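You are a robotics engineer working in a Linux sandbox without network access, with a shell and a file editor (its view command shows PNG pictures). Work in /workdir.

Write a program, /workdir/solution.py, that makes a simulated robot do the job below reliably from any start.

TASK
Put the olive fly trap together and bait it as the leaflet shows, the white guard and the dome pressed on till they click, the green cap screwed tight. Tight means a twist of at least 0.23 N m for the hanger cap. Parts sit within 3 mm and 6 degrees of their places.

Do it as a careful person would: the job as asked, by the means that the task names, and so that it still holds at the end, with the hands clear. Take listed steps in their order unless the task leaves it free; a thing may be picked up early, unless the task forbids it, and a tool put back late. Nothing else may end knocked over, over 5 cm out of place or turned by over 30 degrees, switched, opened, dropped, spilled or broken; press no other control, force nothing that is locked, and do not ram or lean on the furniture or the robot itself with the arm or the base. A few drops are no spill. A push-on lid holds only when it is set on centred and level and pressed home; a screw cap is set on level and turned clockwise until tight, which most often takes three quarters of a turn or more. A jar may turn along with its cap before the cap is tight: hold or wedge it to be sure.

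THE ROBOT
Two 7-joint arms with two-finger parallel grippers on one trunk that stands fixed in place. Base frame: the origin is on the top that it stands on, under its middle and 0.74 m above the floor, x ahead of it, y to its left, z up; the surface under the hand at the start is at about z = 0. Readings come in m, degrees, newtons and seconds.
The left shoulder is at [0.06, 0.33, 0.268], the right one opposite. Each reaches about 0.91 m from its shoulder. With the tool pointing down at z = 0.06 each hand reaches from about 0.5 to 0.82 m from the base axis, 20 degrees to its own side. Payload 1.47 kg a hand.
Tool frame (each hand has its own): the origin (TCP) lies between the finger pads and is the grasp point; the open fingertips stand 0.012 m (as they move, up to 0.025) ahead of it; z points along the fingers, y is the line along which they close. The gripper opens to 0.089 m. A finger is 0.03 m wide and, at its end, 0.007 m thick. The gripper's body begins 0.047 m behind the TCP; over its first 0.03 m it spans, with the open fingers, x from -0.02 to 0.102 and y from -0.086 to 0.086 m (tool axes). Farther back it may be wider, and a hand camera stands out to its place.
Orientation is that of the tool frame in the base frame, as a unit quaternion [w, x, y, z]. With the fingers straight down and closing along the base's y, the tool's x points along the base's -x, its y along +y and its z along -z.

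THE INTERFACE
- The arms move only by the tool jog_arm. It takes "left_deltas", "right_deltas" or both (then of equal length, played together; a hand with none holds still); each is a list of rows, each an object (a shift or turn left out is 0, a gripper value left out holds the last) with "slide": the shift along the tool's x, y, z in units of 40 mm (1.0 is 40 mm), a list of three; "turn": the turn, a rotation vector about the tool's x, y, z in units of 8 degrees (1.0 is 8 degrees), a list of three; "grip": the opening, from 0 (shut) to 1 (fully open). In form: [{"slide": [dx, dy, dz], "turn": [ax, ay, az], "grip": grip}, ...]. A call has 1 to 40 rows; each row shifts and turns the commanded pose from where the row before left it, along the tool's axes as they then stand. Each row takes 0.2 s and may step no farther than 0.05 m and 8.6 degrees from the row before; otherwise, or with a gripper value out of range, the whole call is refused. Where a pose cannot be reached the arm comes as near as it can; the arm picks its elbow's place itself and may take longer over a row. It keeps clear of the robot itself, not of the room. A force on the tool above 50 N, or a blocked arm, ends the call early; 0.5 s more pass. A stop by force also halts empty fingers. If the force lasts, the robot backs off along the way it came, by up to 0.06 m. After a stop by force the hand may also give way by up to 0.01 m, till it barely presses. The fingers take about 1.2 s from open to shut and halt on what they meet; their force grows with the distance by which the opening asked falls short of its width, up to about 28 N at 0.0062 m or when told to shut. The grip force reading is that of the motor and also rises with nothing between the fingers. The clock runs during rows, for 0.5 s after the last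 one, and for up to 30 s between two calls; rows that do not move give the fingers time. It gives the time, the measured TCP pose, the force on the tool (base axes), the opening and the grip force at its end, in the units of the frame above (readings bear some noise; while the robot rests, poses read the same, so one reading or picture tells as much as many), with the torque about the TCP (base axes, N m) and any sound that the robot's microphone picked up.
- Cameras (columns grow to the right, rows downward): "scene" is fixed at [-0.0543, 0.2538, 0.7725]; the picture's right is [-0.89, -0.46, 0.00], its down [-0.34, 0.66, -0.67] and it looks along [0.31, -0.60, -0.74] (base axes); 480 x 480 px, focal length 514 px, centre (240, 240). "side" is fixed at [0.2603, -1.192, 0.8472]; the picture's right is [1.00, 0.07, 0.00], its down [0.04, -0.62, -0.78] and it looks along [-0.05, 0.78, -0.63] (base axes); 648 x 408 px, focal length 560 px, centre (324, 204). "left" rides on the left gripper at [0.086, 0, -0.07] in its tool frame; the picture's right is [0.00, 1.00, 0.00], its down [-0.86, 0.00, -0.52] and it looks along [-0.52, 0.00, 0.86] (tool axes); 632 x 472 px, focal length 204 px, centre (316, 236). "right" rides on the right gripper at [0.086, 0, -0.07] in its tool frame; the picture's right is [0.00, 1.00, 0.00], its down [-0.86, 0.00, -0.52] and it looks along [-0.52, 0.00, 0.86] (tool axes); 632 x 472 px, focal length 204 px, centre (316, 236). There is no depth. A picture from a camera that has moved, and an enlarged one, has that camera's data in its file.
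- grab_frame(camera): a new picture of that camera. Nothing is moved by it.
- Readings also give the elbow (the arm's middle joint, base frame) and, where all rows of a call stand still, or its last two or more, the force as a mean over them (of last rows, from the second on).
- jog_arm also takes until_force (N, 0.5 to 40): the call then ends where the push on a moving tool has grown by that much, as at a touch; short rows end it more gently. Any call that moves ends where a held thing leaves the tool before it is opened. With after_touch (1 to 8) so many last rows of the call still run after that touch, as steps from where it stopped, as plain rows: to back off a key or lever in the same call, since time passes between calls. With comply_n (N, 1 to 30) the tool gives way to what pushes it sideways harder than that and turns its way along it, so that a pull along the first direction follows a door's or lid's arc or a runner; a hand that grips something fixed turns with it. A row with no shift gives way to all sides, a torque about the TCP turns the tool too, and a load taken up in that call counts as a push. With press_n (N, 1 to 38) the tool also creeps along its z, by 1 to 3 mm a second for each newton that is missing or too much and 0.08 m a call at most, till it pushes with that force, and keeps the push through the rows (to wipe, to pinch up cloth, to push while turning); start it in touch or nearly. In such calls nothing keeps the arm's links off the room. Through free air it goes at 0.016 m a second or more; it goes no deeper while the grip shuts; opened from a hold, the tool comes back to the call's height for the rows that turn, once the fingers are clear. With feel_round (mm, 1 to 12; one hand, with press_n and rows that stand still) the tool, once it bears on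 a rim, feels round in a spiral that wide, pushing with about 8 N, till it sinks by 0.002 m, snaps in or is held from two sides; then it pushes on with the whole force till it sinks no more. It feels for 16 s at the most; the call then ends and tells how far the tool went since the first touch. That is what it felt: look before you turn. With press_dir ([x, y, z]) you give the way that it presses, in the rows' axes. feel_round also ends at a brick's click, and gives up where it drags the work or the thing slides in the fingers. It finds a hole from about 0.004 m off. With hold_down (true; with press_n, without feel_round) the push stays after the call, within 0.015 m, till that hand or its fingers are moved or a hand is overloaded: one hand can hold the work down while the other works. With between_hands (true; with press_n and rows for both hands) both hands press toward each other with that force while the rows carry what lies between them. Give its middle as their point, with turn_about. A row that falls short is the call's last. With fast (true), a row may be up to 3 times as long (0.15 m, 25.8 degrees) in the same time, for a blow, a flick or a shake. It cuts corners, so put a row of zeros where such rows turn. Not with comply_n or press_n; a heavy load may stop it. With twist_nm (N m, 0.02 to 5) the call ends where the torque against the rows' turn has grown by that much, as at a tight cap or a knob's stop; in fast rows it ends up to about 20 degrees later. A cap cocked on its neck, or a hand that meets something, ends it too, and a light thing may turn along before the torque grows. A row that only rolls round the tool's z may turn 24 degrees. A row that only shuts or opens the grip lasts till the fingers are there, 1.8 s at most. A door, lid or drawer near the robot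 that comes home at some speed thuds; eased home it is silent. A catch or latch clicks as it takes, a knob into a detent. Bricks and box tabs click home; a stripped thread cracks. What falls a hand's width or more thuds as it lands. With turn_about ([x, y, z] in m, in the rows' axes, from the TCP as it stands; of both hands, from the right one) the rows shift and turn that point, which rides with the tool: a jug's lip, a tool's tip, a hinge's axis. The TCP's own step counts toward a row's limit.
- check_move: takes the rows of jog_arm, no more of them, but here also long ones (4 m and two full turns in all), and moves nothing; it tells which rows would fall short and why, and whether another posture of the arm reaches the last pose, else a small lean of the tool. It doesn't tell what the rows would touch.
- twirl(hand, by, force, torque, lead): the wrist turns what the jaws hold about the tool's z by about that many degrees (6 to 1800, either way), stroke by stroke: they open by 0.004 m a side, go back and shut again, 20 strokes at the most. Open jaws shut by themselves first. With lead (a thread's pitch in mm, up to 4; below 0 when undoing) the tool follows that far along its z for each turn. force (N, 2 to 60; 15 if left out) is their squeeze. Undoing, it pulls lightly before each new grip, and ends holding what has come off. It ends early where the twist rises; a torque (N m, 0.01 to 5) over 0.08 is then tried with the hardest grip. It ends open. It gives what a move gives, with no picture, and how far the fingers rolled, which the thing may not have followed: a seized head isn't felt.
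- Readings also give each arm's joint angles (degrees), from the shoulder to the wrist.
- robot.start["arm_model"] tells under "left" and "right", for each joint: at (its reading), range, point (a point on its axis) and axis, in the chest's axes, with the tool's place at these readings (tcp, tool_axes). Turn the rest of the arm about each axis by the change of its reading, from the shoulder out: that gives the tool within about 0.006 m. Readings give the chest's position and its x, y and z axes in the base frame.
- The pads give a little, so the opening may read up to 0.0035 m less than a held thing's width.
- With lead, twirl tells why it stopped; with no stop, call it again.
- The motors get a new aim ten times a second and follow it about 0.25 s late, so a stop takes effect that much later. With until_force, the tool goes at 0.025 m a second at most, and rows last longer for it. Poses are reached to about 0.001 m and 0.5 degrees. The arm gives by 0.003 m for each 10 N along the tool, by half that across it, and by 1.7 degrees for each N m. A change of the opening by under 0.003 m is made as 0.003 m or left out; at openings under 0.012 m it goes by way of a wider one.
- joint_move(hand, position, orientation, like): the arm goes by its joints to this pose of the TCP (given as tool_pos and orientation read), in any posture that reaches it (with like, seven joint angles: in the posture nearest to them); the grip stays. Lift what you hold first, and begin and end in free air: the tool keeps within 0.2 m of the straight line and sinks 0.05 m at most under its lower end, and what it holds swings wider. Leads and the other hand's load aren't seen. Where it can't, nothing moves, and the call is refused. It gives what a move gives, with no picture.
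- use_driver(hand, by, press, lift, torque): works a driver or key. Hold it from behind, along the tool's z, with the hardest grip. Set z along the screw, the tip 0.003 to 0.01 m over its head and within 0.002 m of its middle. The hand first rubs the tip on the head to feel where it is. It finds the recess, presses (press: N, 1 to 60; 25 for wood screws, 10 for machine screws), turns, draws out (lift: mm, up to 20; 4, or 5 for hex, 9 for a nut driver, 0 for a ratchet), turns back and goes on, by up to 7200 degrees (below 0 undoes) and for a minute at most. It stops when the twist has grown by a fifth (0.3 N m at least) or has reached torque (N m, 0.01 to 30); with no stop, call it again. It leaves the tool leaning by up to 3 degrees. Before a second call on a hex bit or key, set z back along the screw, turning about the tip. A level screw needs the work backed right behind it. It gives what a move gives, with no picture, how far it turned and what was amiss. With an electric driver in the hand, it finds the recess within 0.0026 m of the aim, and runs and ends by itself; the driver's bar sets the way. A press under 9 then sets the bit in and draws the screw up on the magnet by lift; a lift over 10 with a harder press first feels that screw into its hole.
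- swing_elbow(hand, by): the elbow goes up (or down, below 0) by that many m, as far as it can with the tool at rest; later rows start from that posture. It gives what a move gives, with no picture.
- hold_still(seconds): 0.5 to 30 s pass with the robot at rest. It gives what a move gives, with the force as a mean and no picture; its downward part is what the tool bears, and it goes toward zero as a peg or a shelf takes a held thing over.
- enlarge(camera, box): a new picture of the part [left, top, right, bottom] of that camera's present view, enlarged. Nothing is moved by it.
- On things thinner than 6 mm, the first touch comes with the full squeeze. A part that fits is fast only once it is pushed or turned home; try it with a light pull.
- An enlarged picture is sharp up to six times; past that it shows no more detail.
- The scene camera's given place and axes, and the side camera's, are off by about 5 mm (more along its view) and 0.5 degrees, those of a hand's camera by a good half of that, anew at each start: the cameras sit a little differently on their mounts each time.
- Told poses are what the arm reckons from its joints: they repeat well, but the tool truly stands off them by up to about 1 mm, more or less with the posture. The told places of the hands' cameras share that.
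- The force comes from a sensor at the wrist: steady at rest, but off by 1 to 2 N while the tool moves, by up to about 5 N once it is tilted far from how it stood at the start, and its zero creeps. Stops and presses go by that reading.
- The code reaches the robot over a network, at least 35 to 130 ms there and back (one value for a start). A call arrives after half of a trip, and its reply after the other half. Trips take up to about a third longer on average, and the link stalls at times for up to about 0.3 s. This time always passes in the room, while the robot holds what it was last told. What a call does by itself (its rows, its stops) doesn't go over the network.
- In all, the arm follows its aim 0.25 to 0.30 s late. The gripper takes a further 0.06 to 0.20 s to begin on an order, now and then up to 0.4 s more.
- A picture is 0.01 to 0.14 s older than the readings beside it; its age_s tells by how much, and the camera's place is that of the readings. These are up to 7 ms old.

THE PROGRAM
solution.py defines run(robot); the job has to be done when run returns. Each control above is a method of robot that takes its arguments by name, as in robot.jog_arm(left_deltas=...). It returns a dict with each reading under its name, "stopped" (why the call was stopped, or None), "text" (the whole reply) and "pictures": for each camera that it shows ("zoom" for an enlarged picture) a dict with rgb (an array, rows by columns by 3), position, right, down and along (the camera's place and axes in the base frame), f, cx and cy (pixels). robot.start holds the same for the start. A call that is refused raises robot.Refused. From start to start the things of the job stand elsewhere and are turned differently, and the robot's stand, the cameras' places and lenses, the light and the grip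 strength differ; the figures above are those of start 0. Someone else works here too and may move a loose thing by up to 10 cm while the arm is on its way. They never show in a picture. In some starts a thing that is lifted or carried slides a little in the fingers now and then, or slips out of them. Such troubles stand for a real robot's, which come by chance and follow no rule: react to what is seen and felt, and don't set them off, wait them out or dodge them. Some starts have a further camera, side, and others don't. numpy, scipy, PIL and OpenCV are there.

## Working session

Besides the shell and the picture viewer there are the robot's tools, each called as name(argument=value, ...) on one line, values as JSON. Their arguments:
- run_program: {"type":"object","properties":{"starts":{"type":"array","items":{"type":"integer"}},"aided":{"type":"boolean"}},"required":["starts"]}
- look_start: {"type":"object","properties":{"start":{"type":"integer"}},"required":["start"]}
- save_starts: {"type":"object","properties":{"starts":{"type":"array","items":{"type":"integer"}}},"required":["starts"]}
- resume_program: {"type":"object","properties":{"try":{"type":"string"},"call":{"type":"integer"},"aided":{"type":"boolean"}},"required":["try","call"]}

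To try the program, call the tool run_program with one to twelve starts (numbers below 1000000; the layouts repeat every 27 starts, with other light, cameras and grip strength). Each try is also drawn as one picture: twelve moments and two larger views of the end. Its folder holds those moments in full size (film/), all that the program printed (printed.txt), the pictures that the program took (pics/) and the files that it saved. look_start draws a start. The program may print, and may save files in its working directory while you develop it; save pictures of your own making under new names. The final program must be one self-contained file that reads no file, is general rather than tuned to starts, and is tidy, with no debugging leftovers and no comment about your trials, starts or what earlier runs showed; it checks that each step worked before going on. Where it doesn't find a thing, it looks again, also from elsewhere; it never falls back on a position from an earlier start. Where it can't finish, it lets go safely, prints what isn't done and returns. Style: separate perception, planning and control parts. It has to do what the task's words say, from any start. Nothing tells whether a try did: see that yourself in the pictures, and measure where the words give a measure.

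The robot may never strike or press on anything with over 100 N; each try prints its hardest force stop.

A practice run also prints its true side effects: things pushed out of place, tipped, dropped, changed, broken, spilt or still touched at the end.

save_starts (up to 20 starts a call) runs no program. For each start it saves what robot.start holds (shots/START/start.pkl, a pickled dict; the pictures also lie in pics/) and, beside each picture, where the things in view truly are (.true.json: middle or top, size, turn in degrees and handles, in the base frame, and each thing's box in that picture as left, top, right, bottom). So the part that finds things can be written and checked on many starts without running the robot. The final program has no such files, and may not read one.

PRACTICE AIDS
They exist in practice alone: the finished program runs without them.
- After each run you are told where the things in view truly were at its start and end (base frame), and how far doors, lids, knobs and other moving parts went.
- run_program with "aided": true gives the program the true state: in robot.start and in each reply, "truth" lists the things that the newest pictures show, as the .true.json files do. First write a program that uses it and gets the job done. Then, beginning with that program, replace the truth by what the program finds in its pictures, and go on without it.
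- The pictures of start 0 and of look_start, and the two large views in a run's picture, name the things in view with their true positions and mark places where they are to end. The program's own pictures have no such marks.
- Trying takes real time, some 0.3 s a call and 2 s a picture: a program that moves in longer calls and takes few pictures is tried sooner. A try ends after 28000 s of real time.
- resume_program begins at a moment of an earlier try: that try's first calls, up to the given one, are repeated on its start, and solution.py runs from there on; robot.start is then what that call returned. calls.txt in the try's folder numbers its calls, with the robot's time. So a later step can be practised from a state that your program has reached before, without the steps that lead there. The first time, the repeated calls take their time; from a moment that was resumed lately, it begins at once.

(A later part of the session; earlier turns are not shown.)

```bash
cd /workdir; cat src/c_perception.py
```

```text
# ======================================================================================
# Perception
# ======================================================================================

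Shot = namedtuple("Shot", "hand picture tool robot")  # robot: its body as spheres when the picture was taken
Outline = namedtuple("Outline", "colour points normals")
Sighting = namedtuple("Sighting", "match frame")

# The edges of a wide open finger that its hand's camera sees against the background, in the tool frame.
FINGER_EDGES = np.array([[(15.0, 51.9, 1), (15.0, 51.9, 10)], [(14.5, 50.3, 11.05), (14.5, 46.3, 11.05)],
                         [(11.5, 44.65, 10.95), (-11.5, 44.65, 10.95)], [(-14.5, 44.65, 8), (-14.5, 44.65, -24)]]) / 1000
MOUNT_PLAY = np.array([0.0016, 0.0016, 0.004, 0.003, 0.003, 0.003])
GOOD_MATCH, FAIR_MATCH = 0.55, 0.4


def ramp(values, low, high):
    return np.clip((values - low) / (high - low), 0, 1)


def colour_maps(rgb):
    """How much each pixel is like each colour, given a picture in which the bare table reads 1."""
    red, green, blue = cv2.GaussianBlur(rgb, (0, 0), 0.6).transpose(2, 0, 1)
    total, least = red + green + blue + 0.1, np.minimum(np.minimum(red, green), blue)
    reddish, yellowish = (red - green) / total, (green - blue) / total
    maps = {"green": ramp(-reddish, 0.04, 0.14), "red": ramp(reddish - 2 * np.abs(yellowish), 0.08, 0.28),
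            "white": np.log(np.maximum(least, 0.65)) / 0.25}
    maps["yellow"] = ramp(yellowish - 0.4 * np.abs(reddish), 0.09, 0.17) * (1 - maps["green"])
    maps["brown"] = ramp(np.minimum(reddish, 2 * yellowish), 0.035, 0.1) * (1 - maps["yellow"]) * (1 - maps["red"])
    maps["wood"] = maps["brown"] + maps["yellow"]
    maps["dark"], maps["light"] = -np.log(np.clip(total, 0.9, 4.0)) / 0.4, np.log(total)
    return {colour: np.ascontiguousarray(image, np.float32) for colour, image in maps.items()}


def camera_frame(picture):
    return pose(picture["position"], axes_along(picture["along"], np.array(picture["right"])))


def grid(xs, ys, z=0.0):
    return np.stack(np.broadcast_arrays(np.asarray(xs)[:, None], ys, z), axis=-1)


def square(reach, pitch):
    """Level shifts that fill a square."""
    marks = pitch * np.arange(-np.ceil(reach / pitch), np.ceil(reach / pitch) + 1)
    return grid(marks, marks).reshape(-1, 3)


def circle(radius, degrees):
    """Level shifts that go round a circle in steps of so many degrees."""
    return radius * np.array([level_direction(bearing) for bearing in range(0, 360, degrees)])


def twisted(frame, twist, centre):
    """A frame after a shift and a small turn (radians) about a centre."""
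    axes = Rotation.from_rotvec(twist[3:]).as_matrix()
    return pose(centre + twist[:3] - axes @ centre, axes) @ frame


def slopes(points, normals, centre):
    """How fast points move along their normals with each of the six parts of a twist."""
    return np.column_stack([normals, np.cross(points - centre, normals)])


def robust_step(rows, offsets, weights, so_far, scatter):
    """The step that explains the offsets best, outliers aside. Each unknown is expected within about 1 of zero."""
    step, weights = np.zeros(len(so_far)), weights * 12 / max(weights.sum(), 20) / scatter ** 2
    for width in (6, 4, 3, 2, 2):
        trust = weights / (1 + ((offsets - rows @ step) / (width * scatter)) ** 2) ** 2
        step = np.linalg.solve((rows.T * trust) @ rows + np.eye(len(step)), rows.T @ (trust * offsets) - so_far)
    return step


class View:
    """A picture of a hand's camera. Parts are given to it as (shape, frame)."""

    def __init__(self, shot, world, table_colour, mount):
        picture, self.tool, self.world = shot.picture, shot.tool, world
        self.rgb = (picture["rgb"] / table_colour).astype(np.float32)
        self.maps = colour_maps(self.rgb)
        self.size = np.array(self.rgb.shape[1::-1])
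        self.focus, self.centre = picture["f"], np.array([picture["cx"], picture["cy"]]) - 0.5
        self.told = camera_frame(picture)
        self.set_mount(mount)
        self.robot = shot.robot[np.linalg.norm(shot.robot[:, :3] - self.eye, axis=1) > shot.robot[:, 3] + 0.015]

    def set_mount(self, mount):
        """Takes the camera to stand off its told place by a twist in its own frame."""
        self.camera = self.told @ twisted(np.eye(4), mount, np.zeros(3))
        self.eye = self.camera[:3, 3]

    def pixels(self, points):
        local = carry(np.linalg.inv(self.camera), points)
        return self.centre + self.focus * local[..., :2] / np.maximum(local[..., 2:], 1e-3)

    def grain(self, point):
        """The size of a pixel at a point."""
        return np.linalg.norm(point - self.eye) / self.focus

    def sample(self, colour, points):
        """A colour's map at points, given in rows; not a number outside the picture."""
        pixels = np.clip(self.pixels(points), -9, self.size + 9).astype(np.float32)
        if not pixels.size:
            return np.zeros(pixels.shape[:2])
        return cv2.remap(self.maps[colour], pixels, None, cv2.INTER_LINEAR, borderValue=np.nan)

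    def sees(self, points, parts=()):
        """Which points are in the picture, and hidden neither by the robot, nor by the backdrop, nor by these parts."""
        pixels, rays = self.pixels(points), points - self.eye
        seen = ((pixels > 2) & (pixels < self.size - 3)).all(axis=1)
        seen &= self.world.backdrop_gap(self.eye + np.linspace(0.15, 0.85, 8)[:, None, None] * rays, 0.0).min(axis=0) > -0.005
        centres = self.robot[:, :3] - self.eye
        along = unit(rays) @ centres.T
        chords = along ** 2 + self.robot[:, 3] ** 2 - (centres ** 2).sum(axis=1)
        seen &= ~((chords > 0) & (along > 0) & (along - np.sqrt(np.abs(chords)) < np.linalg.norm(rays, axis=1)[:, None])).any(axis=1)
        for shape, frame in parts:
            local = np.linalg.inv(frame)
            seen &= shape.first_hit(carry(local, self.eye), carry(local, points), shape.section) > 0.995
        return seen

    def silhouette(self, shape, frame):
        points, normals = shape.silhouette(carry(np.linalg.inv(frame), self.eye))
        return Outline(shape.colour, carry(frame, points), normals @ frame[:3, :3].T)

    def outlines(self, parts, others):
        """What shows of the silhouettes of some parts, and which share of the best seen one is not hidden.

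        An edge does not show against a part of its own colour, nor against a finger, which mirrors it.
        """
        outlines, share = [], 0.0
        for i, (shape, frame) in enumerate(parts):
            colour, points, normals = self.silhouette(shape, frame)
            seen = self.sees(points, [*parts[:i], *parts[i + 1:], *others])
            beyond = points + 0.03 * unit(points - self.eye)
            shows = seen & self.sees(beyond) & ~self._backed_by(points, [other for other in others if other[0].colour == colour])
            if shows.sum() > max(5, 0.15 * len(shows)):
                outlines.append(Outline(colour, points[shows], normals[shows]))
                share = max(share, seen.mean())
        return outlines, share

    def _backed_by(self, points, parts):
        backed = np.zeros(len(points), bool)
        for shape, frame in parts:
            local = np.linalg.inv(frame)
            backed |= np.isfinite(shape.first_hit(carry(local, self.eye), carry(local, points), shape.section))
        return backed

    def match(self, outlines, depth, shifts=np.zeros((1, 3))):
        """How well outlines part their colour from its surroundings (1 at best), after each of these shifts."""
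        steps = [np.zeros((len(shifts), 0))]
        for colour, points, normals in outlines:
            inside, outside = (self.sample(colour, points + side * normals + shifts[:, None]) for side in (-depth, depth))
            steps.append(np.clip(inside - outside, -1, 1) * ramp(inside, -0.6, 0.2))
        steps = np.hstack(steps)
        return np.nansum(steps, axis=1) / np.maximum(np.isfinite(steps).sum(axis=1), max(0.6 * steps.shape[1], 1))

    def edges(self, outlines, reach):
        """For points of the outlines: they, their normals, how far out from there their colour ends, and how clearly."""
        marks, found = np.linspace(-1.5 * reach, 1.5 * reach, 37), [np.zeros((0, 8))]
        for colour, points, normals in outlines:
            profiles = self.sample(colour, points[:, None] + marks[:, None] * normals[:, None])
            drops = np.nan_to_num(-ndimage.gaussian_filter1d(profiles, 1.8, order=1, mode="nearest")) * 4.5
            peaks = 6 + np.argmax((np.minimum(drops, 0.8 + 0.2 * drops) * (1 - 0.5 * (marks / reach) ** 2))[:, 6:-6], axis=1)
            near = peaks[:, None] + np.arange(-3, 4)
            around = np.take_along_axis(drops, near, axis=1)
            strengths = around.max(axis=1)
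            around = np.maximum(around - 0.5 * strengths[:, None], 1e-6)
            offsets = (around * marks[near]).sum(axis=1) / around.sum(axis=1)
            found.append(np.column_stack([points, normals, offsets, ramp(strengths, 0.1, 0.6)]))
        found = np.vstack(found)
        return found[:, :3], found[:, 3:6], found[:, 6], found[:, 7]

    def score(self, figure, frame, others):
        """How well a figure fits the picture in this frame. It counts for less when much of it is hidden."""
        outlines, share = self.outlines(placed(figure, frame), others)
        return float(self.match(outlines, max(0.0013, 1.5 * self.grain(frame[:3, 3])))[0] * ramp(share, 0.1, 0.5))

    def fit(self, figure, frame, others, freedom, centre, reach):
        """Moves a figure onto the edges in the picture. `freedom` lists the twists about `centre` that it may take."""
        so_far = np.zeros(len(freedom))
        for share in (1, 0.6, 0.35, 0.35):
            span = max(share * reach, 3 * self.grain(centre), 0.0015)
            outlines, _ = self.outlines(placed(figure, twisted(frame, so_far @ freedom, centre)), others)
            points, normals, offsets, weights = self.edges(outlines, span)
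            so_far += robust_step(slopes(points, normals, centre) @ freedom.T, offsets, weights, so_far, span / 5)
        frame = twisted(frame, so_far @ freedom, centre)
        return Sighting(self.score(figure, frame, others), frame)

    def finger_outline(self):
        points, normals = [], []
        for side in (-1, 1):
            for first, last in carry(self.tool, FINGER_EDGES * [1, side, 1]):
                points.append(np.linspace(first, last, max(8, int(np.linalg.norm(last - first) / 0.001))))
                across = unit(np.cross(last - first, points[-1] - self.eye))
                normals.append(across * np.sign(across @ (first / 2 + last / 2 - carry(self.tool, [0, side * 0.047, -0.005])))[:, None])
        return Outline("dark", np.vstack(points), np.vstack(normals))


def placed(figure, frame):
    return [(shape, frame @ seat) for shape, seat in figure]


def table_colour(shots, world):
    """The colour that the table has for a camera: that of most of what lies right before the robot."""
    spots, colours = grid(np.arange(0.12, 0.4, 0.005), np.arange(-0.3, 0.3, 0.005)).reshape(-1, 3), []
    for shot in shots:
        view = View(shot, world, 1.0, np.zeros(6))
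        columns, rows = view.pixels(spots[view.sees(spots)]).round().astype(int).T
        colours.append(view.rgb[rows, columns])
    return np.median(np.vstack(colours), axis=0)


def camera_mount(views):
    """How a camera stands off its told place, from where it sees the open fingers of its own hand."""
    so_far = np.zeros(6)
    for span in (0.009, 0.007, 0.005, 0.003, 0.002, 0.002):
        found = []
        for view in views:
            points, normals, offsets, weights = view.edges([view.finger_outline()], span)
            rows = -(slopes(points, normals, view.eye).reshape(-1, 2, 3) @ view.camera[:3, :3]).reshape(-1, 6)
            found.append(np.column_stack([rows * MOUNT_PLAY, offsets, weights]))
        found = np.vstack(found)
        so_far += robust_step(found[:, :6], found[:, 6], found[:, 7], so_far, span / 10)
        for view in views:
            view.set_mount(so_far * MOUNT_PLAY)
    return so_far * MOUNT_PLAY


class Fronts:
    """Where, going away from the robot over the table, a colour begins."""

    AHEAD = np.arange(0.3, 0.66, 0.005)

    def __init__(self, views, colour):
        spots = grid(self.AHEAD, World.ACROSS)
        total = weight = np.zeros(spots.shape[:2])
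        for view in views:
            step = np.clip(view.sample(colour, spots + [0.012, 0, 0]) - view.sample(colour, spots - [0.012, 0, 0]), -1, 1)
            seen = view.sees(spots.reshape(-1, 3)).reshape(step.shape) & np.isfinite(step)
            nearness = seen / np.linalg.norm(spots - view.eye, axis=-1) ** 4
            total, weight = total + nearness * (np.nan_to_num(step) - 0.3), weight + nearness
        self.steps = total / (weight + 1.0)

    def find(self, width, y_range):
        """The clearest straight front of this width with its middle in a range: its x over World.ACROSS, infinite beside it."""
        across, best = World.ACROSS, (-np.inf,)
        for slant in np.arange(-0.24, 0.25, 0.02):
            for middle in across[(across >= y_range[0]) & (across <= y_range[1])]:
                on = np.flatnonzero(np.abs(across - middle) <= width / 2 + 0.001)
                rows = np.arange(len(self.AHEAD))[:, None] + np.round(slant * (across[on] - middle) / 0.005).astype(int)
                sums = ndimage.gaussian_filter1d(self.steps[np.clip(rows, 0, len(self.AHEAD) - 1), on].sum(axis=1), 1.5)
                best = max(best, (sums.max(), self.AHEAD[sums.argmax()], middle, slant))
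        _, x, middle, slant = best
        return np.where(np.abs(across - middle) <= width / 2 + 0.001, x + slant * (across - middle), np.inf)


class Eyes:
    """Keeps the world up to date from the pictures of the hands' cameras."""

    SPOTS = grid(np.arange(-0.06, 0.62, 0.005), np.arange(-0.6, 0.6, 0.005))

    def __init__(self, robot, control, arms, world):
        self.robot, self.control, self.arms, self.world = robot, control, arms, world
        self.lenses = {hand: robot.start["pictures"][hand] for hand in HANDS}
        self.cameras = {hand: np.linalg.inv(control.tool(hand)) @ camera_frame(self.lenses[hand]) for hand in HANDS}
        self.table_colours, self.mounts = {}, {}

    # ---- pictures ----

    def _robot_spheres(self):
        spheres = [mast_spheres(), column_spheres(self.arms)]
        for hand, arm in self.arms.items():
            opening = self.control.opening(hand)
            pads = [(x, side * (opening / 2 + 0.004), fingertip_reach(opening) - z, 0.0045)
                    for side in (-1, 1) for x in np.linspace(-0.012, 0.012, 6) for z in np.arange(0.003, 0.045, 0.005)]
            gripper = np.vstack([gripper_spheres(opening), pads])
            spheres += [np.column_stack([carry(self.control.tool(hand), gripper[:, :3]), gripper[:, 3]]),
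                        np.column_stack([arm.link_centres(self.control.joints(hand))[0], arm.radii])]
< truncated lines 280-289 >
...(lens["rgb"].shape[1::-1]), carry(np.linalg.inv(tool @ self.cameras[hand]), point)
            depth = max(local[2], 0.03)
            half = size / size[1] * np.clip(lens["f"] * radius * np.linalg.norm(local) / depth ** 2, size[1] / 12, size[1] / 2)
            middle = np.clip([lens["cx"], lens["cy"]] + lens["f"] * local[:2] / depth, half, size - half)
            picture = self.robot.enlarge(camera=hand, box=np.r_[middle - half, middle + half].round().astype(int).tolist())["pictures"]["zoom"]
        return Shot(hand, picture, tool, self._robot_spheres())

    def _view(self, hand, point=None, radius=None):
        return View(self.shoot(hand, point, radius), self.world, self.table_colours[hand], self.mounts[hand])

    def _close_view(self, hand, thing):
        if thing is self.world.base:
            return self._view(hand, thing.frame[:3, 3] + self.world.trap_top() / 2 * UP, 0.095)
        return self._view(hand, thing.middle, thing.shape.extent + 0.025)

    # ---- finding a thing in a picture ----

    def _others(self, view, thing, load=None):
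        """The parts that may hide a thing."""
        skip = self.world.trap() if thing is self.world.base else [thing]
        return [(other.shape, other.frame) for other in self.world.known(skip)] + ([(load.thing.shape, view.tool @ load.hold)] if load else [])

    def _settle(self, view, thing, frame, load, reach):
        """Fits a thing to the picture by shifting it level, and by turning it if it lies."""
        lies = frame[2, 2] < 0.7
        freedom = np.diag([reach, reach, 0, 0, 0, 20 * reach])[[0, 1, 5] if lies else [0, 1]]
        return view.fit(self.world.figure(thing), frame, self._others(view, thing, load), freedom, carry(frame, thing.shape.middle), reach)

    def _follow(self, view, thing, load=None):
        """The best sighting of a thing about where it is thought to be."""
        outlines, _ = view.outlines(placed(self.world.figure(thing), thing.frame), self._others(view, thing, load))
        shifts = square(0.012, 0.002)
        matches = view.match(outlines, max(0.002, 1.5 * view.grain(thing.middle)), shifts) - 10 * np.linalg.norm(shifts, axis=1)
        return self._settle(view, thing, shifted(thing.frame, shifts[matches.argmax()]), load, 0.003)

    def _tiles(self, view, thing, shape, lift, side):
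        """The middles of the tiles of the table on which a thing's colour shows and on which it could stand."""
        spots = self.SPOTS + [0, self.world.midline, lift + min(shape.height / 2, shape.radius)]
        spots = spots[view.sample(shape.colour, spots) > 0.45]
        spots = spots[(self.world.backdrop_gap(spots, 0.0) > 0) & (view.eye[2] - spots[:, 2] > 0.2 * np.linalg.norm(spots - view.eye, axis=1))]
        spots = spots[np.unique(np.round(spots / 0.01), axis=0, return_index=True)[1]]
        spots = spots[view.sees(spots, self._others(view, thing))]
        return np.unique(np.round(spots / side), axis=0) * [side, side, 0]

    def _search(self, view, thing, load=None):
        """Sightings of a thing anywhere in a picture, standing or lying; the best first."""
        world, figure = self.world, self.world.figure(thing)
        shape, seat = max(figure, key=lambda part: part[0].radius)
        pitch = np.clip(0.2 * shape.radius, 0.003, 0.006)
        shifts = square(7 * pitch, pitch)

        def best_on(tile, axis):
            frame = world.resting(thing, tile, axis)
            matches = view.match([view.silhouette(shape, frame @ seat)], max(pitch, 1.5 * view.grain(tile)), shifts)
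            return matches.max(), tile + shifts[matches.argmax()], axis

        def best(guesses, count):
            return sorted(guesses, key=lambda guess: -guess[0])[:count]

        tiles = self._tiles(view, thing, shape, seat[2, 3], 14 * pitch)
        guesses = best([best_on(tile, UP) for tile in tiles], 6)
        lying = best([best_on(place, axis) for _, place, _ in guesses for axis in thing.shape.lying_axes], 3)
        sightings = [Sighting(0.0, None)]
        for match, place, axis in guesses[:3] + lying:
            if match > 0.25:
                match, frame = self._settle(view, thing, world.resting(thing, place, axis), load, 2 * pitch)
                if world.has_room_for(thing, frame):
                    sightings.append(Sighting(match - (0.0 if axis is UP else 0.03), frame))
        return sorted(sightings, key=lambda sighting: -sighting.match)

    # ---- which way round things are ----

    @staticmethod
    def _loop_evidence(view, frame):
        """What speaks for the cap lying this way round: its loop shows past the one end, or its dark hollow at the other."""
        eye, tips = carry(np.linalg.inv(frame), view.eye), square(0.002, 0.002) + [0, 0, CAP.top - 0.004]
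        loop = np.isinf(CAP.first_hit(eye, tips, CAP.section * 1.1)) * view.sample("green", carry(frame, tips)[None])
        rim, middle = (view.sample("light", carry(frame, [circle(radius, 30)])) for radius in (0.0235, 0.009))
        hollow = ramp(np.nan_to_num(rim - middle).mean(), 0.05, 0.3) * ramp(-unit(eye)[2], 0.25, 0.5)
        return (np.nan_to_num(loop).max() + 0.5 * hollow) * view.sees(carry(frame, [CAP.middle]))[0]

    def _seat_yaw(self, view, frame, others):
        """The yaw of the base, from its two ring seats, which show as light circles, and the tablets in them."""
        yaws = np.arange(0.0, 360.0, 1.0)
        seats = frame[:3, 3] + circle(RING_SEAT, 1)[:, None]
        inner, crest, outer = (seats + circle(radius, 12) + RING_HEIGHT * UP for radius in (0.0108, 0.0132, 0.0156))
        ridges = view.sample("light", crest) - (view.sample("light", inner) + view.sample("light", outer)) / 2
        seen = view.sees(crest.reshape(-1, 3), [(BASE, frame), *others]).reshape(ridges.shape)
        rings = (np.clip(np.nan_to_num(ridges), -0.2, 0.2) * seen).mean(axis=1)
        rings = ndimage.gaussian_filter1d(rings + np.roll(rings, 180), 1.0, mode="wrap")
        tablets = np.nan_to_num(view.sample("brown", seats + circle(0.005, 12) + (BOWL_FLOOR + TABLET.height) * UP)).mean(axis=1)
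        before = heading(frame[:3, 0])
        rough = rings + 0.005 * np.cos(np.radians(yaws - before)) + (0.05 * tablets if self.world.tablets[0].seat is not None else 0)
        near = rough.argmax() + np.arange(-6, 7)
        peak = np.maximum(rings[near % 360] - 0.7 * rings[near % 360].max(), 1e-9)
        return peak @ near / peak.sum() if rings[near % 360].max() > 0.02 else before

    def _oriented(self, views, thing, frame, load):
        """Settles what a silhouette leaves open: which end of a lying cap is which, and how the base is turned."""
        if thing.shape is CAP and frame[2, 2] < 0.7:
            flipped = twisted(frame, np.array([0, 0, 0, 0, 0, np.pi]), carry(frame, CAP.middle))
            known = 0.0 if thing.frame is None else 0.6 * frame[:3, 2] @ thing.frame[:3, 2]
            return flipped if sum(self._loop_evidence(view, flipped) - self._loop_evidence(view, frame) for view in views) > known else frame
        if thing is self.world.base and self.world.tablets[1].seat is None:
            return pose(frame[:3, 3], turn(UP, self._seat_yaw(views[0], frame, self._others(views[0], thing, load))))
        return frame

    def _note(self, views, thing, frame, load=None):
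        """Takes a sighting into the world; the clearest view comes first. True if the thing is not where it was thought to be."""
        was = thing.frame
        if thing is self.world.base and was is not None:
            frame = pose(frame[:3, 3], was[:3, :3])
        self.world.place(thing, self._oriented(views, thing, frame, load))
        if was is None:
            return True
        turned = angle_between(*(f[:3, 0 if thing is self.world.base else 2] for f in (was, thing.frame)))
        turned = min(turned, 180 - turned) if thing.shape.reversible else turned
        return turned > 15 or np.linalg.norm(carry(was, thing.shape.middle) - thing.middle) > 0.012

    # ---- what the job asks ----

    def take_stock(self, shots):
        """Learns the cameras from the first look round, and finds the leaflet, the boxes and the parts."""
        world, views = self.world, []
        for hand in HANDS:
            own = [shot for shot in shots if shot.hand == hand]
            self.table_colours[hand] = table_colour(own, world)
            views += [View(shot, world, self.table_colours[hand], np.zeros(6)) for shot in own]
            self.mounts[hand] = camera_mount(views[-len(own):])
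        world.leaflet_front = Fronts(views, "white").find(World.LEAFLET_WIDTH, (-0.45, 0.45))
        wood = Fronts(views, "wood")
        world.box_front = np.minimum(*(wood.find(World.BOX_WIDTH, world.midline + np.array(beside)) for beside in ((-0.56, -0.38), (0.38, 0.56))))
        for thing in world.things:
            frames = [frame for view in views for match, frame in self._search(view, thing) if match > GOOD_MATCH]
            if frames:
                frame = max(frames, key=lambda frame: np.average([view.score(world.figure(thing), frame, self._others(view, thing)) for view in views],
                                                                 weights=self._clearness(views, thing, frame)))
                ranked = [views[i] for i in np.argsort(-self._clearness(views, thing, frame))]
                self._note(ranked, thing, self._settle(ranked[0], thing, frame, None, 0.004).frame)

    def _clearness(self, views, thing, frame):
        """How well each view would show a thing in this frame."""
        middle = carry(frame, thing.shape.middle)
        shares = np.array([view.outlines([(thing.shape, frame)], self._others(view, thing))[1] for view in views])
        return (ramp(shares, 0.5, 1.0) + 1e-6) * [unit(view.eye - middle)[2] / view.grain(middle) for view in views]

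    def _shown(self, view, thing, load):
        """The share of a thing's silhouette that a picture should show."""
        return view.outlines(placed(self.world.figure(thing), thing.frame), self._others(view, thing, load))[1]

    def _is_gone(self, view, thing, load):
        """Whether a picture shows clearly that a thing is not where it was. If it is there, its place is brought up to date."""
        sight = view.eye - thing.middle
        if self._shown(view, thing, load) < 0.7 or np.linalg.norm(sight) > 0.5 or unit(sight)[2] < 0.45:
            return False
        match, frame = self._follow(view, thing, load)
        if match > 0.75 and np.linalg.norm(sight) < 0.35 and apart(frame, thing.frame) > 0.002:
            self.world.place(thing, frame)
        return match < FAIR_MATCH

    def glance(self, hand, load=None):
        """Checks all loose things in a wide picture, and looks in it for those that are missing. True if any has moved."""
        view, world = self._view(hand), self.world
        loose = [thing for thing in world.loose() if not (load and thing is load.thing)]
        gone = [thing for thing in loose if thing.frame is not None and self._is_gone(view, thing, load)]
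        for thing in gone:
            world.lose(thing, thing.middle)
        for thing in loose:
            if thing.frame is None:
                match, frame = self._search(view, thing, load)[0]
                if match > FAIR_MATCH:
                    self._note([view], thing, frame, load)
                    self.watch(hand, thing, load)
                    gone += [thing] * (thing.frame is not None)
        return bool(gone)

    def watch(self, hand, thing, load=None):
        """Takes a close look at a thing, or at the trap. True if it is not where it was."""
        view = self._close_view(hand, thing)
        match, frame = self._follow(view, thing, load)
        if match < 0.85:
            other = self._search(view, thing, load)[0]
            if other.match > max(match + 0.12, GOOD_MATCH):
                match, frame = other
        if match > FAIR_MATCH:
            return self._note([view], thing, frame, load)
        if self._shown(view, thing, load) > 0.6:
            self.world.lose(thing, thing.middle)
        return thing.frame is None

    def refine(self, hand, thing):
        """Takes a last look at a thing between the open fingers, for a small correction. A flat view tells too little."""
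        if unit(carry(self.control.tool(hand), HAND_CAMERA) - thing.middle)[2] > 0.35:
            match, frame = self._follow(self._close_view(hand, thing), thing)
            if match > GOOD_MATCH and apart(frame, thing.frame) < 0.006:
                self.world.place(thing, frame)

    def hold(self, hand, load):
        """How a held thing sits between the fingers: it may have slid, or swung about the line on which they close."""
        tool, figure = self.control.tool(hand), self.world.figure(load.thing)
        frame = tool @ load.hold
        view = self._view(hand, carry(frame, load.thing.shape.middle), load.thing.shape.extent + 0.02)
        others = self._others(view, load.thing)
        pivot = carry(tool, [0, 0, fingertip_reach(load.width) - 0.006])
        ways = np.zeros((3, 6))
        ways[:2, :3], ways[2, 3:] = tool[:3, [0, 2]].T, tool[:3, 1]
        best = view.fit(figure, frame, others, ways * [[0.0006], [0.002], [0.004]], pivot, 0.004)
        if best.match < 0.75:
            shifts = grid(np.arange(-0.012, 0.013, 0.002), np.arange(-0.008, 0.023, 0.002))[..., :2].reshape(-1, 2) @ ways[:2, :3]
            guesses = []
            for swing in [0.0] if load.thing.shape in (TABLET, GUARD, CAP) else np.radians(np.arange(-70, 71, 7)):
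                swung = twisted(frame, swing * ways[2], pivot)
                outlines, share = view.outlines(placed(figure, swung), others)
                matches = view.match(outlines, 0.002, shifts) * ramp(share, 0.1, 0.5) - 8 * np.linalg.norm(shifts * [2, 2, 1], axis=1)
                guesses.append((matches.max() - 0.2 * np.tanh(5 * abs(swing)), swing, shifted(swung, shifts[matches.argmax()])))
            _, swing, guess = max(guesses, key=lambda guess: guess[0])
            other = view.fit(figure, guess, others, ways * [[0.002], [0.002], [0.06 if swing else 0.004]], pivot, 0.004)
            if other.match > best.match + (0.3 if swing else 0.15):
                best = other
        change = np.abs(carry(best.frame, load.thing.shape.skin) - carry(frame, load.thing.shape.skin)).max()
        return np.linalg.inv(tool) @ best.frame if best.match > FAIR_MATCH and change > 0.0015 else load.hold

    def sits(self, hand, thing, play):
        """Whether a part that was put on the trap shows in its seat, to within some play."""
        base = self.world.base
        view = self._close_view(hand, base)
        match, frame = self._follow(view, base)
        if match > FAIR_MATCH:
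            self._note([view], base, frame)
        match, frame = self._follow(view, thing)
        return match > (0.3 if thing.shape is TABLET else FAIR_MATCH) and apart(frame, thing.frame) < play
```

```bash
cd /workdir; cat src/d_planning.py
```

```text
# ======================================================================================
# Planning
# ======================================================================================

Grasp = namedtuple("Grasp", "cost hand tool way_out width opening")  # way_out: the direction in which the hand backs off
Load = namedtuple("Load", "thing hold width")  # hold: the thing's frame in the tool frame

YAWS = np.arange(0.0, 360.0, 15.0)
WRIST_SPHERES = np.array([(0, 0, -0.19, 0.05), (0, 0, -0.25, 0.06)])
ROLL_LIMIT = 122.0
LEAN_RANGE = (-58.0, 40.0)
APPROACH = 0.07
SELF_MARGIN = 0.02
TRAVEL_HEIGHT = 0.20
TABLET_OFFSET = 0.0045


def penalty(room, least, plenty):
    """0 with plenty of room, rising to 1 at the least that will do, and infinite below that."""
    return np.where(room < least, np.inf, np.clip((plenty - room) / (plenty - least), 0, 1) ** 2)


def are_alike(grasp, other):
    return grasp.hand == other.hand and np.abs(grasp.tool - other.tool).max() < 0.3 and apart(grasp.tool, other.tool) < 0.015


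def raised(frames, height):
    frames = np.array(frames)
    frames[..., 2, 3] += height
    return frames


def at_height(frame, z):
    return raised(frame, z - frame[2, 3])


def upright_lean(hold):
    """The lean of the tool at which a held thing stands upright."""
    return float(np.degrees(np.arctan2(-hold[0, 2], -hold[2, 2])))


def tool_for(hold, origin, yaw, lean):
    """The tool pose that puts the origin of a held thing at `origin`."""
    axes = tool_axes(yaw, lean)
    return pose(origin - axes @ hold[:3, 3], axes)


def hold_of(thing, tool):
    """A thing's frame in the tool frame once the jaws have centred it."""
    seen = np.linalg.inv(tool) @ thing.frame
    axis = unit(seen[:3, 2] * [1, 0, 1])
    if thing.shape.reversible and axis[2] > 0:
        axis = -axis
    return pose(carry(seen, thing.shape.middle) * [1, 0, 1] - thing.shape.height / 2 * axis, axes_along(axis, seen[:3, 0]))


def follow_thing(tool, was, thing):
    """A tool pose at a thing, moved along with the thing from the frame where it was."""
    before = carry(was, thing.shape.middle)
    spin = wrap(heading(thing.frame[:3, 2]) - heading(was[:3, 2]), 180) if 45 < thing.tilt < 135 else 0.0
    return pose(thing.middle + turn(UP, spin) @ (tool[:3, 3] - before), turn(UP, spin) @ tool[:3, :3])


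class Planner:
    """Chooses hands, grasps and ways that are in reach and keep clear of everything."""

    def __init__(self, arms, world):
        self.arms, self.world = arms, world
        self.stand = np.vstack([mast_spheres(), column_spheres(arms)])
        self._robot = {}
        for hand, other in zip(HANDS, HANDS[::-1]):
            rest = self.lookouts(other)[0]
            gripper = gripper_spheres(FULL_OPENING)
            gripper = gripper[gripper[:, 3] > 0.012]
            shunned = np.vstack([column_spheres(arms), np.column_stack([carry(rest, gripper[:, :3]), gripper[:, 3]]),
                                 np.column_stack([arms[other].link_centres(self.posture(other, rest))[0], arms[other].radii])])
            self._robot[hand] = np.vstack([mast_spheres(), shunned + [0, 0, 0, SELF_MARGIN]])

    def around(self, hand, bearing, radius, z, lean=0.0):
        """A tool pose at a bearing from the shoulder (positive: away from the other arm), its camera outward."""
        shoulder = self.arms[hand].shoulder
        bearing *= np.sign(shoulder[1])
        return pose([*(shoulder + radius * level_direction(bearing))[:2], z], tool_axes(bearing + 180, lean))

    def drawn_in(self, hand, tool):
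        """A high pose at an easy distance from the shoulder, about on the way to this one."""
        shoulder = self.arms[hand].shoulder
        return self.around(hand, np.clip(heading(tool[:3, 3] - shoulder) * np.sign(shoulder[1]), -45, 70), 0.33, 0.35)

    def lookouts(self, hand):
        """Poses from which a hand's camera overlooks its half of the table. The first is its place of rest."""
        return [self.around(hand, 70, 0.35, 0.35), self.around(hand, 5, 0.28, 0.35), self.around(hand, -50, 0.36, 0.35)]

    def further_lookouts(self, hand):
        """Poses for looking into the corners that the usual ones leave out."""
        return [self.around(hand, bearing, radius, 0.3, lean)
                for bearing, radius, lean in ((-75, 0.3, 10), (-25, 0.42, -15), (35, 0.42, -15), (95, 0.3, 10))]

    def posture(self, hand, tool):
        return self.arms[hand].upright_postures(tool[None])[0][0]

    # ---- how good a pose is ----

    @staticmethod
    def body(opening, load=None):
        """The hand, and what it holds, as spheres in the tool frame."""
        spheres = [gripper_spheres(opening), WRIST_SPHERES]
        if load:
            skin = carry(load.hold, load.thing.shape.skin)
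            spheres.append(np.column_stack([skin, np.zeros(len(skin))]))
        return np.vstack(spheres)

    @staticmethod
    def _placed(tools, spheres):
        return np.einsum("nab,kb->nka", tools[:, :3, :3], spheres[:, :3]) + tools[:, None, :3, 3]

    @staticmethod
    def _gap_between(centres, radii, spheres):
        squares = (centres ** 2).sum(-1)[..., None] + (spheres[:, :3] ** 2).sum(-1) - 2 * centres @ spheres[:, :3].T
        return ((np.sqrt(np.abs(squares)) - spheres[:, 3]).min(-1) - radii).min(-1)

    def room(self, tools, spheres, skip=()):
        """The least distance of the spheres from the things on the table."""
        return (self.world.gap(self._placed(tools, spheres), skip, 0.08) - 1.1 * spheres[:, 3]).min(-1)

    def headroom(self, tools, spheres):
        """The least distance of the spheres from the table."""
        return (self._placed(tools, spheres)[..., 2] - spheres[:, 3]).min(-1)

    def _self_gap(self, hand, postures, opening):
        """The least distance of the hand and the forearm from the rest of the robot."""
        arm = self.arms[hand]
        links, gripper = arm.link_centres(postures), gripper_spheres(opening)
        gripper = gripper[(gripper[:, 3] > 0.01) | (np.abs(gripper[:, 0]) > 0.01) & (gripper[:, 2] > gripper[:, 2].max() - 0.001)]
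        outer = np.concatenate([links[:, -6:], self._placed(arm.tool_poses(postures), gripper)], axis=1)
        radii = np.concatenate([arm.radii[-6:], gripper[:, 3]])
        own = (np.linalg.norm(outer[:, :, None] - links[:, None, :6], axis=-1) - radii[:, None] - arm.radii[:6]).min(axis=(1, 2))
        return np.minimum(own, self._gap_between(outer, radii, self._robot[hand]))

    def strain(self, hand, tools, opening=0.05, roll_limit=ROLL_LIMIT):
        """How awkward each pose is for the arm; infinite where it cannot take it."""
        arm = self.arms[hand]
        postures, reached = arm.upright_postures(tools)
        roll = np.abs(postures[:, 6])
        cost = (penalty(arm.slack(postures)[:, :6].min(axis=1), 2, 20) + penalty(postures[:, 3], 28, 60)
                + 2 * penalty(np.abs(postures[:, 5]), 12, 45)
                + 3 * penalty(170 - roll, 0, 105) + 3 * penalty(self._self_gap(hand, postures, opening), 0.002, 0.045))
        return np.where(reached & (roll < roll_limit), cost, np.inf)

    def _approach_cost(self, hand, tools, opening, skip, ways_out=UP, roll_limit=ROLL_LIMIT):
        """How good it is to come up to each pose in a straight line, with a free view. Where the hand has no room, the arm is not asked."""
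        spheres = self.body(opening)
        stages = np.array([tools] * 3)
        stages[..., :3, 3] += np.multiply.outer([0, APPROACH / 2, APPROACH], np.broadcast_to(ways_out, (len(tools), 3)))
        room = np.min([self.room(stage, spheres, skip) for stage in stages], axis=0)
        cost = 3 * penalty(room, 0.002, 0.025) + penalty(self.headroom(tools, spheres[spheres[:, 3] > 0.01]), 0.003, 0.012)
        cost += ramp(-self.world.backdrop_gap(self._placed(tools, HAND_CAMERA[None])[:, 0] * [1, 1, 0]), -0.02, 0.02)
        for stage in stages[[0, 2]]:
            fit = np.isfinite(cost)
            if fit.any():
                cost[fit] += self.strain(hand, stage[fit], opening, roll_limit) / 2
        return cost

    # ---- grasps ----

    def _grasps(self, thing, tools, width, extra, roll_limit=ROLL_LIMIT):
        """Those of the tool poses that will do as grasps, the best first. `extra` holds further costs for each hand."""
        grasps, tools = [], np.array(tools)
        skip = self.world.trap() if thing is self.world.base else [thing]
        leaning = tools[:, 2, 2] > -0.99
        for spare, slanted, awkward in ((0.018, False, 0.0), (0.018, True, 0.1), (0.008, False, 0.7), (0.008, True, 0.8)):
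            opening, ways_out = width + spare, -tools[:, :3, 2] if slanted else np.tile(UP, (len(tools), 1))
            bulk = self.body(opening)[self.body(opening)[:, 3] > 0.01]
            free = (self.headroom(tools, self.body(width)) > 0.0002) & (self.room(tools, bulk) > 0.002) & (leaning | (not slanted))
            for hand in HANDS:
                fit = free & np.isfinite(extra[hand])
                if fit.any():
                    cost = self._approach_cost(hand, tools[fit], opening, skip, ways_out[fit], roll_limit) + extra[hand][fit] + awkward
                    grasps += [Grasp(c, hand, tool, way_out, width, opening)
                               for c, tool, way_out in zip(cost, tools[fit], ways_out[fit]) if np.isfinite(c)]
        return sorted(grasps, key=lambda grasp: grasp.cost)

    @staticmethod
    def _seating_loads(thing):
        """The ways of holding a thing from above in which it can be put on its seat."""
        shape = thing.shape
        width = 2 * shape.grip_radius
        return [Load(thing, pose([offset, 0, shape.grip_height + fingertip_reach(width)], tool_axes(0)), width)
                for offset in ((TABLET_OFFSET, -TABLET_OFFSET) if shape is TABLET else (0.0,))]

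    def _seating_cost(self, hand, load, seat):
        return min((cost for cost, _ in self.placings(hand, load, seat)), default=np.inf)

    def seating_costs(self, thing, seat):
        """For each hand, how hard it is to put a thing on its seat where the trap now stands."""
        return {hand: min(self._seating_cost(hand, load, seat) for load in self._seating_loads(thing)) for hand in HANDS}

    def seating_grasps(self, thing, seat):
        """Grasps from above with which the same hand can put an upright thing on its seat."""
        if thing.tilt > 20:
            return []
        loads = self._seating_loads(thing)
        tools = [tool_for(load.hold, thing.frame[:3, 3], yaw, 0) for load in loads for yaw in YAWS]
        extra = {hand: np.repeat([self._seating_cost(hand, load, seat) for load in loads], len(YAWS)) for hand in HANDS}
        return self._grasps(thing, tools, loads[0].width, extra)

    def bowl_grasps(self, tablet):
        """Grasps for a tablet that has fallen into the base, where the fingers only just fit between the funnel and the wall."""
        centre, width = self.world.base.frame[:3, 3], 2 * TABLET.grip_radius
        bearing = heading(tablet.middle - centre)
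        tips = BOWL_FLOOR + TABLET.grip_height if tablet.tilt < 20 else RING_HEIGHT + 0.002
        place = centre + (RING_SEAT - TABLET_OFFSET) * level_direction(bearing) + (tips + fingertip_reach(width)) * UP
        tools = np.array([pose(place, tool_axes(bearing + flip)) for flip in (0, 180)])
        return [Grasp(cost, hand, tool, UP, width, width + 0.007) for hand in HANDS
                for cost, tool in zip(self._approach_cost(hand, tools, width, [tablet] + self.world.trap(), roll_limit=160), tools)
                if np.isfinite(cost)]

    def staging_grasps(self, thing):
        """Grasps with which a thing can be put elsewhere on the table; those with which it can be stood up cost less."""
        shape, lift = self.world.handle(thing)
        axis = thing.frame[:3, 2]
        if 20 < thing.tilt < 160:
            attitudes = [(heading(axis) + flip, lean) for flip in (0, 180) for lean in (-58, -50, -42, -30, -15, 0, 10, 20, 28, 34, 40)]
        elif thing is self.world.base:
            attitudes = [(yaw, lean) for yaw in YAWS for lean in (-10, 0, 10)]
        else:
            attitudes = [(yaw, lean) for yaw in YAWS for lean in (-50, -35, -20, 0, 20, 30, 40)]
        tools, costs = [], []
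        for end in (1, -1) if shape.reversible and thing.tilt > 20 else (1,):
            point = thing.middle + end * (lift + shape.waist_height - thing.shape.height / 2) * axis
            for yaw, lean in attitudes:
                axes = tool_axes(yaw, lean)
                for cost, spot in self._pad_spots(shape, point, end * axis, axes, lift):
                    tools.append(pose(point - axes @ spot, axes))
                    costs.append(cost + abs(lean) / 60)
        if not tools:
            return []
        return self._grasps(thing, tools, 2 * shape.waist_radius, {hand: np.array(costs) for hand in HANDS}, 160)

    @staticmethod
    def _pad_spots(shape, point, axis, axes, lift):
        """Where between the pads to have a point on a thing's axis, as (cost, place in the tool frame).

        The pads must stay off the table, now and once the thing has been turned upright. Besides the
        safest spot there is one nearer to the fingertips, for a thing that stands in a corner.
        """
        along = axes.T @ axis
        lean = float(np.degrees(np.arctan2(-along[0], -along[2])))
        final = np.clip(lean, *LEAN_RANGE)
        tip = fingertip_reach(2 * shape.waist_radius)
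        spots = np.array([(x, 0, tip - depth) for x in np.arange(-0.011, 0.0111, 0.001) for depth in np.arange(0.003, 0.022, 0.001)])
        corners = np.array([(-0.016, 0, tip), (0.016, 0, tip)]) - spots[:, None]
        shoulder = lift + shape.grip_height if axis[2] > 0.9 and shape in (DOME, BASE) else lift + 0.0016
        cover = np.minimum(0.016 - np.abs(spots[:, 0]), tip - spots[:, 2])
        cost = np.where(point[2] + (corners @ axes[2]).min(axis=1) > shoulder, 2 * np.clip(1 - cover / 0.012, 0, 1) ** 2, np.inf)
        fall = np.maximum(0.0, 0.0015 - shape.waist_height - (corners @ tool_axes(0, final)[2]).min(axis=1))
        stands = (fall < (0.008 if shape.rights_from > 20 else 0.0005)) & shape.stays_up(1.2 * (lean - final))
        cost += np.where(stands, 100 * fall + abs(lean - final) / 15, 4.0)
        reach = spots @ axes.T @ unit(axes[:, 2] * [1, 1, 0])
        return [(cost[i], spots[i]) for i in {np.argmin(cost), np.argmin(cost - 90 * reach)} if np.isfinite(cost[i])]

    # ---- where to put things ----

    def placings(self, hand, load, seat):
        """Tool poses that put a held thing on its seat, as (cost, pose), the best first."""
        shape, hold = load.thing.shape, load.hold
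        lean = upright_lean(hold)
        origin = (self.world.base.frame @ seat)[:3, 3]
        tips = (np.linalg.inv(hold) @ [0, 0, fingertip_reach(load.width), 1])[:3]
        if abs(lean) > 10 or tips[2] < shape.grip_height - 0.005 or np.hypot(*tips[:2]) > 0.011:
            return []
        yaws = YAWS
        if shape is TABLET:
            offset = -(tool_axes(0, lean) @ (hold[:3, 3] - [0, 0, fingertip_reach(load.width)]))[0]
            if abs(abs(offset) - TABLET_OFFSET) > 0.0016 + 0.1 * (tips[2] - shape.grip_height) or abs(lean) > 6:
                return []
            yaws = [heading(origin - self.world.base.frame[:3, 3]) + (180 if offset > 0 else 0)]
        tools = np.array([tool_for(hold, origin, yaw, lean) for yaw in yaws])
        cost = self._approach_cost(hand, tools, load.width + 0.01, [load.thing] + self.world.trap())
        return [(cost[i], tools[i]) for i in np.argsort(cost) if np.isfinite(cost[i])]

    def _free_spots(self, load, near, shunned):
        """Spots on the table with room for what is held, and their costs: nearness counts, and distance from the shunned places."""
        spots = np.array([(x, self.world.midline + y, 0.0) for x in np.arange(0.1, 0.52, 0.03) for y in np.arange(-0.45, 0.46, 0.03)])
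        probes = spots + [0, 0, 0.02]
        free = np.minimum(self.world.gap(probes, within=0.2), self._gap_between(probes[:, None], 0.03, self.stand))
        cost = (2 * penalty(free - load.thing.shape.radius, 0.02, 0.075) + 3 * np.linalg.norm((spots - near)[:, :2], axis=1)
                + 2 * penalty(self.world.backdrop_gap(probes) - load.thing.shape.radius, 0.035, 0.11))
        for place in shunned:
            cost += 1.5 * np.exp(-(np.linalg.norm((spots - place)[:, :2], axis=1) / 0.06) ** 2)
        return spots[np.isfinite(cost)], cost[np.isfinite(cost)]

    def _handiness(self, hand, spots, spread):
        """How awkward it is for a hand to work straight down on each spot, and `spread` around it."""
        shoulder = self.arms[hand].shoulder
        shifts = [spread * level_direction(bearing) for bearing in (0, 90, 180, 270)] if spread else [0.0]
        return np.max([self.strain(hand, np.array([pose(spot + shift + z * UP, tool_axes(heading(spot - shoulder) + 180)) for spot in spots]))
                       for shift in shifts for z in (0.04, 0.16)], axis=0)

    def set_downs(self, hand, load, lean, near, shunned, takers):
        """Tool poses that leave a held thing on a free spot of the table, as (cost, pose), the best first.

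        From there one of the hands in `takers` must be able to take it from above if it stands,
        and some hand to stand it up if it lies.
        """
        stands = load.thing.shape.stays_up(upright_lean(load.hold) - lean)
        spots, cost = self._free_spots(load, near, shunned)
        if stands and len(spots):
            spread = 0.05 if load.thing is self.world.base else 0.0
            cost += 2 * np.min([self._handiness(taker, spots, spread) for taker in takers], axis=0)
        best = [i for i in np.argsort(cost)[:120] if np.isfinite(cost[i])]
        if not best:
            return []
        lowest = self.headroom(pose([0, 0, 0], tool_axes(0, lean))[None], self.body(load.width, load))[0]
        tools = np.array([at_height(tool_for(load.hold, spots[i], yaw, lean), -lowest) for i in best for yaw in YAWS[::2]])
        cost = np.repeat(cost[best], len(YAWS[::2])) + self._approach_cost(hand, tools, load.width + 0.012, [], roll_limit=160)
        fit = np.flatnonzero(np.isfinite(cost))
        if not stands and len(fit):
            frames = tools[fit] @ load.hold
            next_tools = np.array([pose(frame[:3, 3] + 0.008 * UP, tool_axes(heading(frame[:3, 2]) + 180, 34)) for frame in frames])
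            cost[fit] += 2 * np.min([self._approach_cost(taker, next_tools, load.width + 0.018, []) for taker in HANDS], axis=0)
        return [(cost[i], tools[i]) for i in np.argsort(cost) if np.isfinite(cost[i])]

    def viewpoints(self, hand, point, height, rolls=(0, 45, -45, 90, -90), back=0.0):
        """Poses with the fingers `height` above a point, or `back` beyond it as the camera sees it; the easiest first."""
        bearing = heading(point - self.arms[hand].shoulder)
        axes = [tool_axes(bearing + 180 + roll) for roll in rolls]
        tools = np.array([pose(point + height * UP - back * a[:, 0], a) for a in axes])
        cost = self.strain(hand, tools) + penalty(self.room(tools, self.body(FULL_OPENING)), 0.01, 0.03)
        return [tools[i] for i in np.argsort(cost, kind="stable") if np.isfinite(cost[i])]

    def beside(self, hand, load, tool):
        """Poses next to one above the trap, from which the camera sees the base past the held dome."""
        shifts = [0.07 * (np.cos(a) * tool[:3, 0] + np.sin(a) * tool[:3, 1]) for a in np.radians([180, 140, -140, 100, -100])]
        tools = np.array([shifted(tool, shift * [1, 1, 0]) for shift in shifts])
        cost = self.strain(hand, tools) + penalty(self.room(tools, self.body(load.width, load)), 0.004, 0.01)
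        return [tools[i] for i in np.argsort(cost + 0.1 * np.arange(len(cost))) if np.isfinite(cost[i])]

    def roll_range(self, hand, tool, joints):
        """How far the tool may be rolled over the trap: (back, on), clockwise from above counting as positive."""
        arm = self.arms[hand]
        middle = -joints[6] * np.sign(arm.axes[6] @ arm.tool[:3, 2])
        turns = np.arange(middle - 100, middle + 101, 10)
        tools = np.array([pose(tool[:3, 3], tool[:3, :3] @ turn(UP, degrees)) for degrees in turns])
        free = np.isfinite(self.strain(hand, tools, roll_limit=180)) & (self.room(tools, self.body(0.064), self.world.trap()) > 0.008)
        blocked = turns[~free]
        return max([turns[0] - 10, *blocked[blocked < 0]]) + 10, min([turns[-1] + 10, *blocked[blocked > 0]]) - 10

    # ---- ways ----

    def sweep_is_free(self, hand, start, goal, opening):
        """Whether the empty hand keeps well clear of everything while the joints go evenly from one posture to another."""
        postures = np.linspace(start, goal, 25)
        tools, spheres = self.arms[hand].tool_poses(postures), self.body(opening)
        return (self.room(tools, spheres).min() > 0.025 and self.headroom(tools, spheres).min() > 0.06
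                and self._self_gap(hand, postures, opening).min() > 0.002)

    def route(self, hand, start, goal, opening, load=None):
        """Tool poses from start to goal: round the shoulder, over whatever is in the way. None if there is no way.

        An empty hand travels high. A load is kept as low as it can be, so that a slip does no harm.
        """
        shoulder = self.arms[hand].shoulder
        first, last = (np.array([heading(tool[:3, 3] - shoulder), np.hypot(*(tool[:3, 3] - shoulder)[:2]),
                                 wrap(attitude(tool)[0] - heading(tool[:3, 3] - shoulder) - 180), attitude(tool)[1]])
                       for tool in (start, goal))
        floor = 0.0 if load else TRAVEL_HEIGHT
        if apart(start, goal) < 0.03:
            floor = min(floor, max(start[2, 3], goal[2, 3]))
        outward = np.array([0, 1.0, 0, 0])
        detours = [[], [first + (0.38 - first[1]) * outward, last + (0.38 - last[1]) * outward],
                   [np.r_[last[:2], first[2:]]], [np.r_[first[:2], last[2:]]],
                   [first + (last[1] - first[1]) * outward], [last + (first[1] - last[1]) * outward],
                   [first + 0.07 * outward, last + 0.07 * outward], [first - 0.07 * outward, last - 0.07 * outward]]
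        for corners in detours:
            steps = [first]
            for corner in [*corners, last]:
                swing, stretch, roll, bow = np.abs(corner - steps[-1])
                count = max(np.hypot(stretch, np.radians(swing) * corner[1]) / 0.02, (roll + swing) / 10, bow / 10, 1)
                steps += list(np.linspace(steps[-1], corner, int(np.ceil(count)) + 1)[1:])
            tools = np.array([pose([*(shoulder + radius * level_direction(bearing))[:2], 0], tool_axes(bearing + 180 + spin, lean))
                              for bearing, radius, spin, lean in steps])
            spheres = self.body(opening, load)
            tools[:, 2, 3] = self._heights(tools, spheres, floor, start[2, 3], goal[2, 3])
            gaps = np.minimum(self.room(tools, spheres), self._gap_between(self._placed(tools, spheres), spheres[:, 3], self.stand))
            if gaps[1:].min() > 0.002 and np.isfinite(self.strain(hand, tools[1:], opening, 175)).all():
                return [*tools, goal]
        return None

    def _heights(self, tools, spheres, floor, start, goal):
        """Heights for a row of tool poses that clear all things: one rise and one fall, neither too steep."""
        heights = np.arange(max(floor, 0.02), 0.44, 0.012)
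        room = np.array([self.room(raised(tools, z), spheres) for z in heights])
        cramped = room < np.minimum(0.018, room.max(axis=0) - 0.001)
        needed = np.maximum(np.maximum(0.025 - self.headroom(tools, spheres), floor), (cramped * (heights[:, None] + 0.012)).max(axis=0))
        needed = ndimage.maximum_filter1d(needed, 3)
        needed[[0, -1]] = np.maximum(needed[[0, -1]], [start, goal])
        needed = np.minimum(np.maximum.accumulate(needed), np.maximum.accumulate(needed[::-1])[::-1])
        index = np.arange(len(needed))
        return (needed - 0.03 * np.abs(index - index[:, None])).max(axis=1)
```

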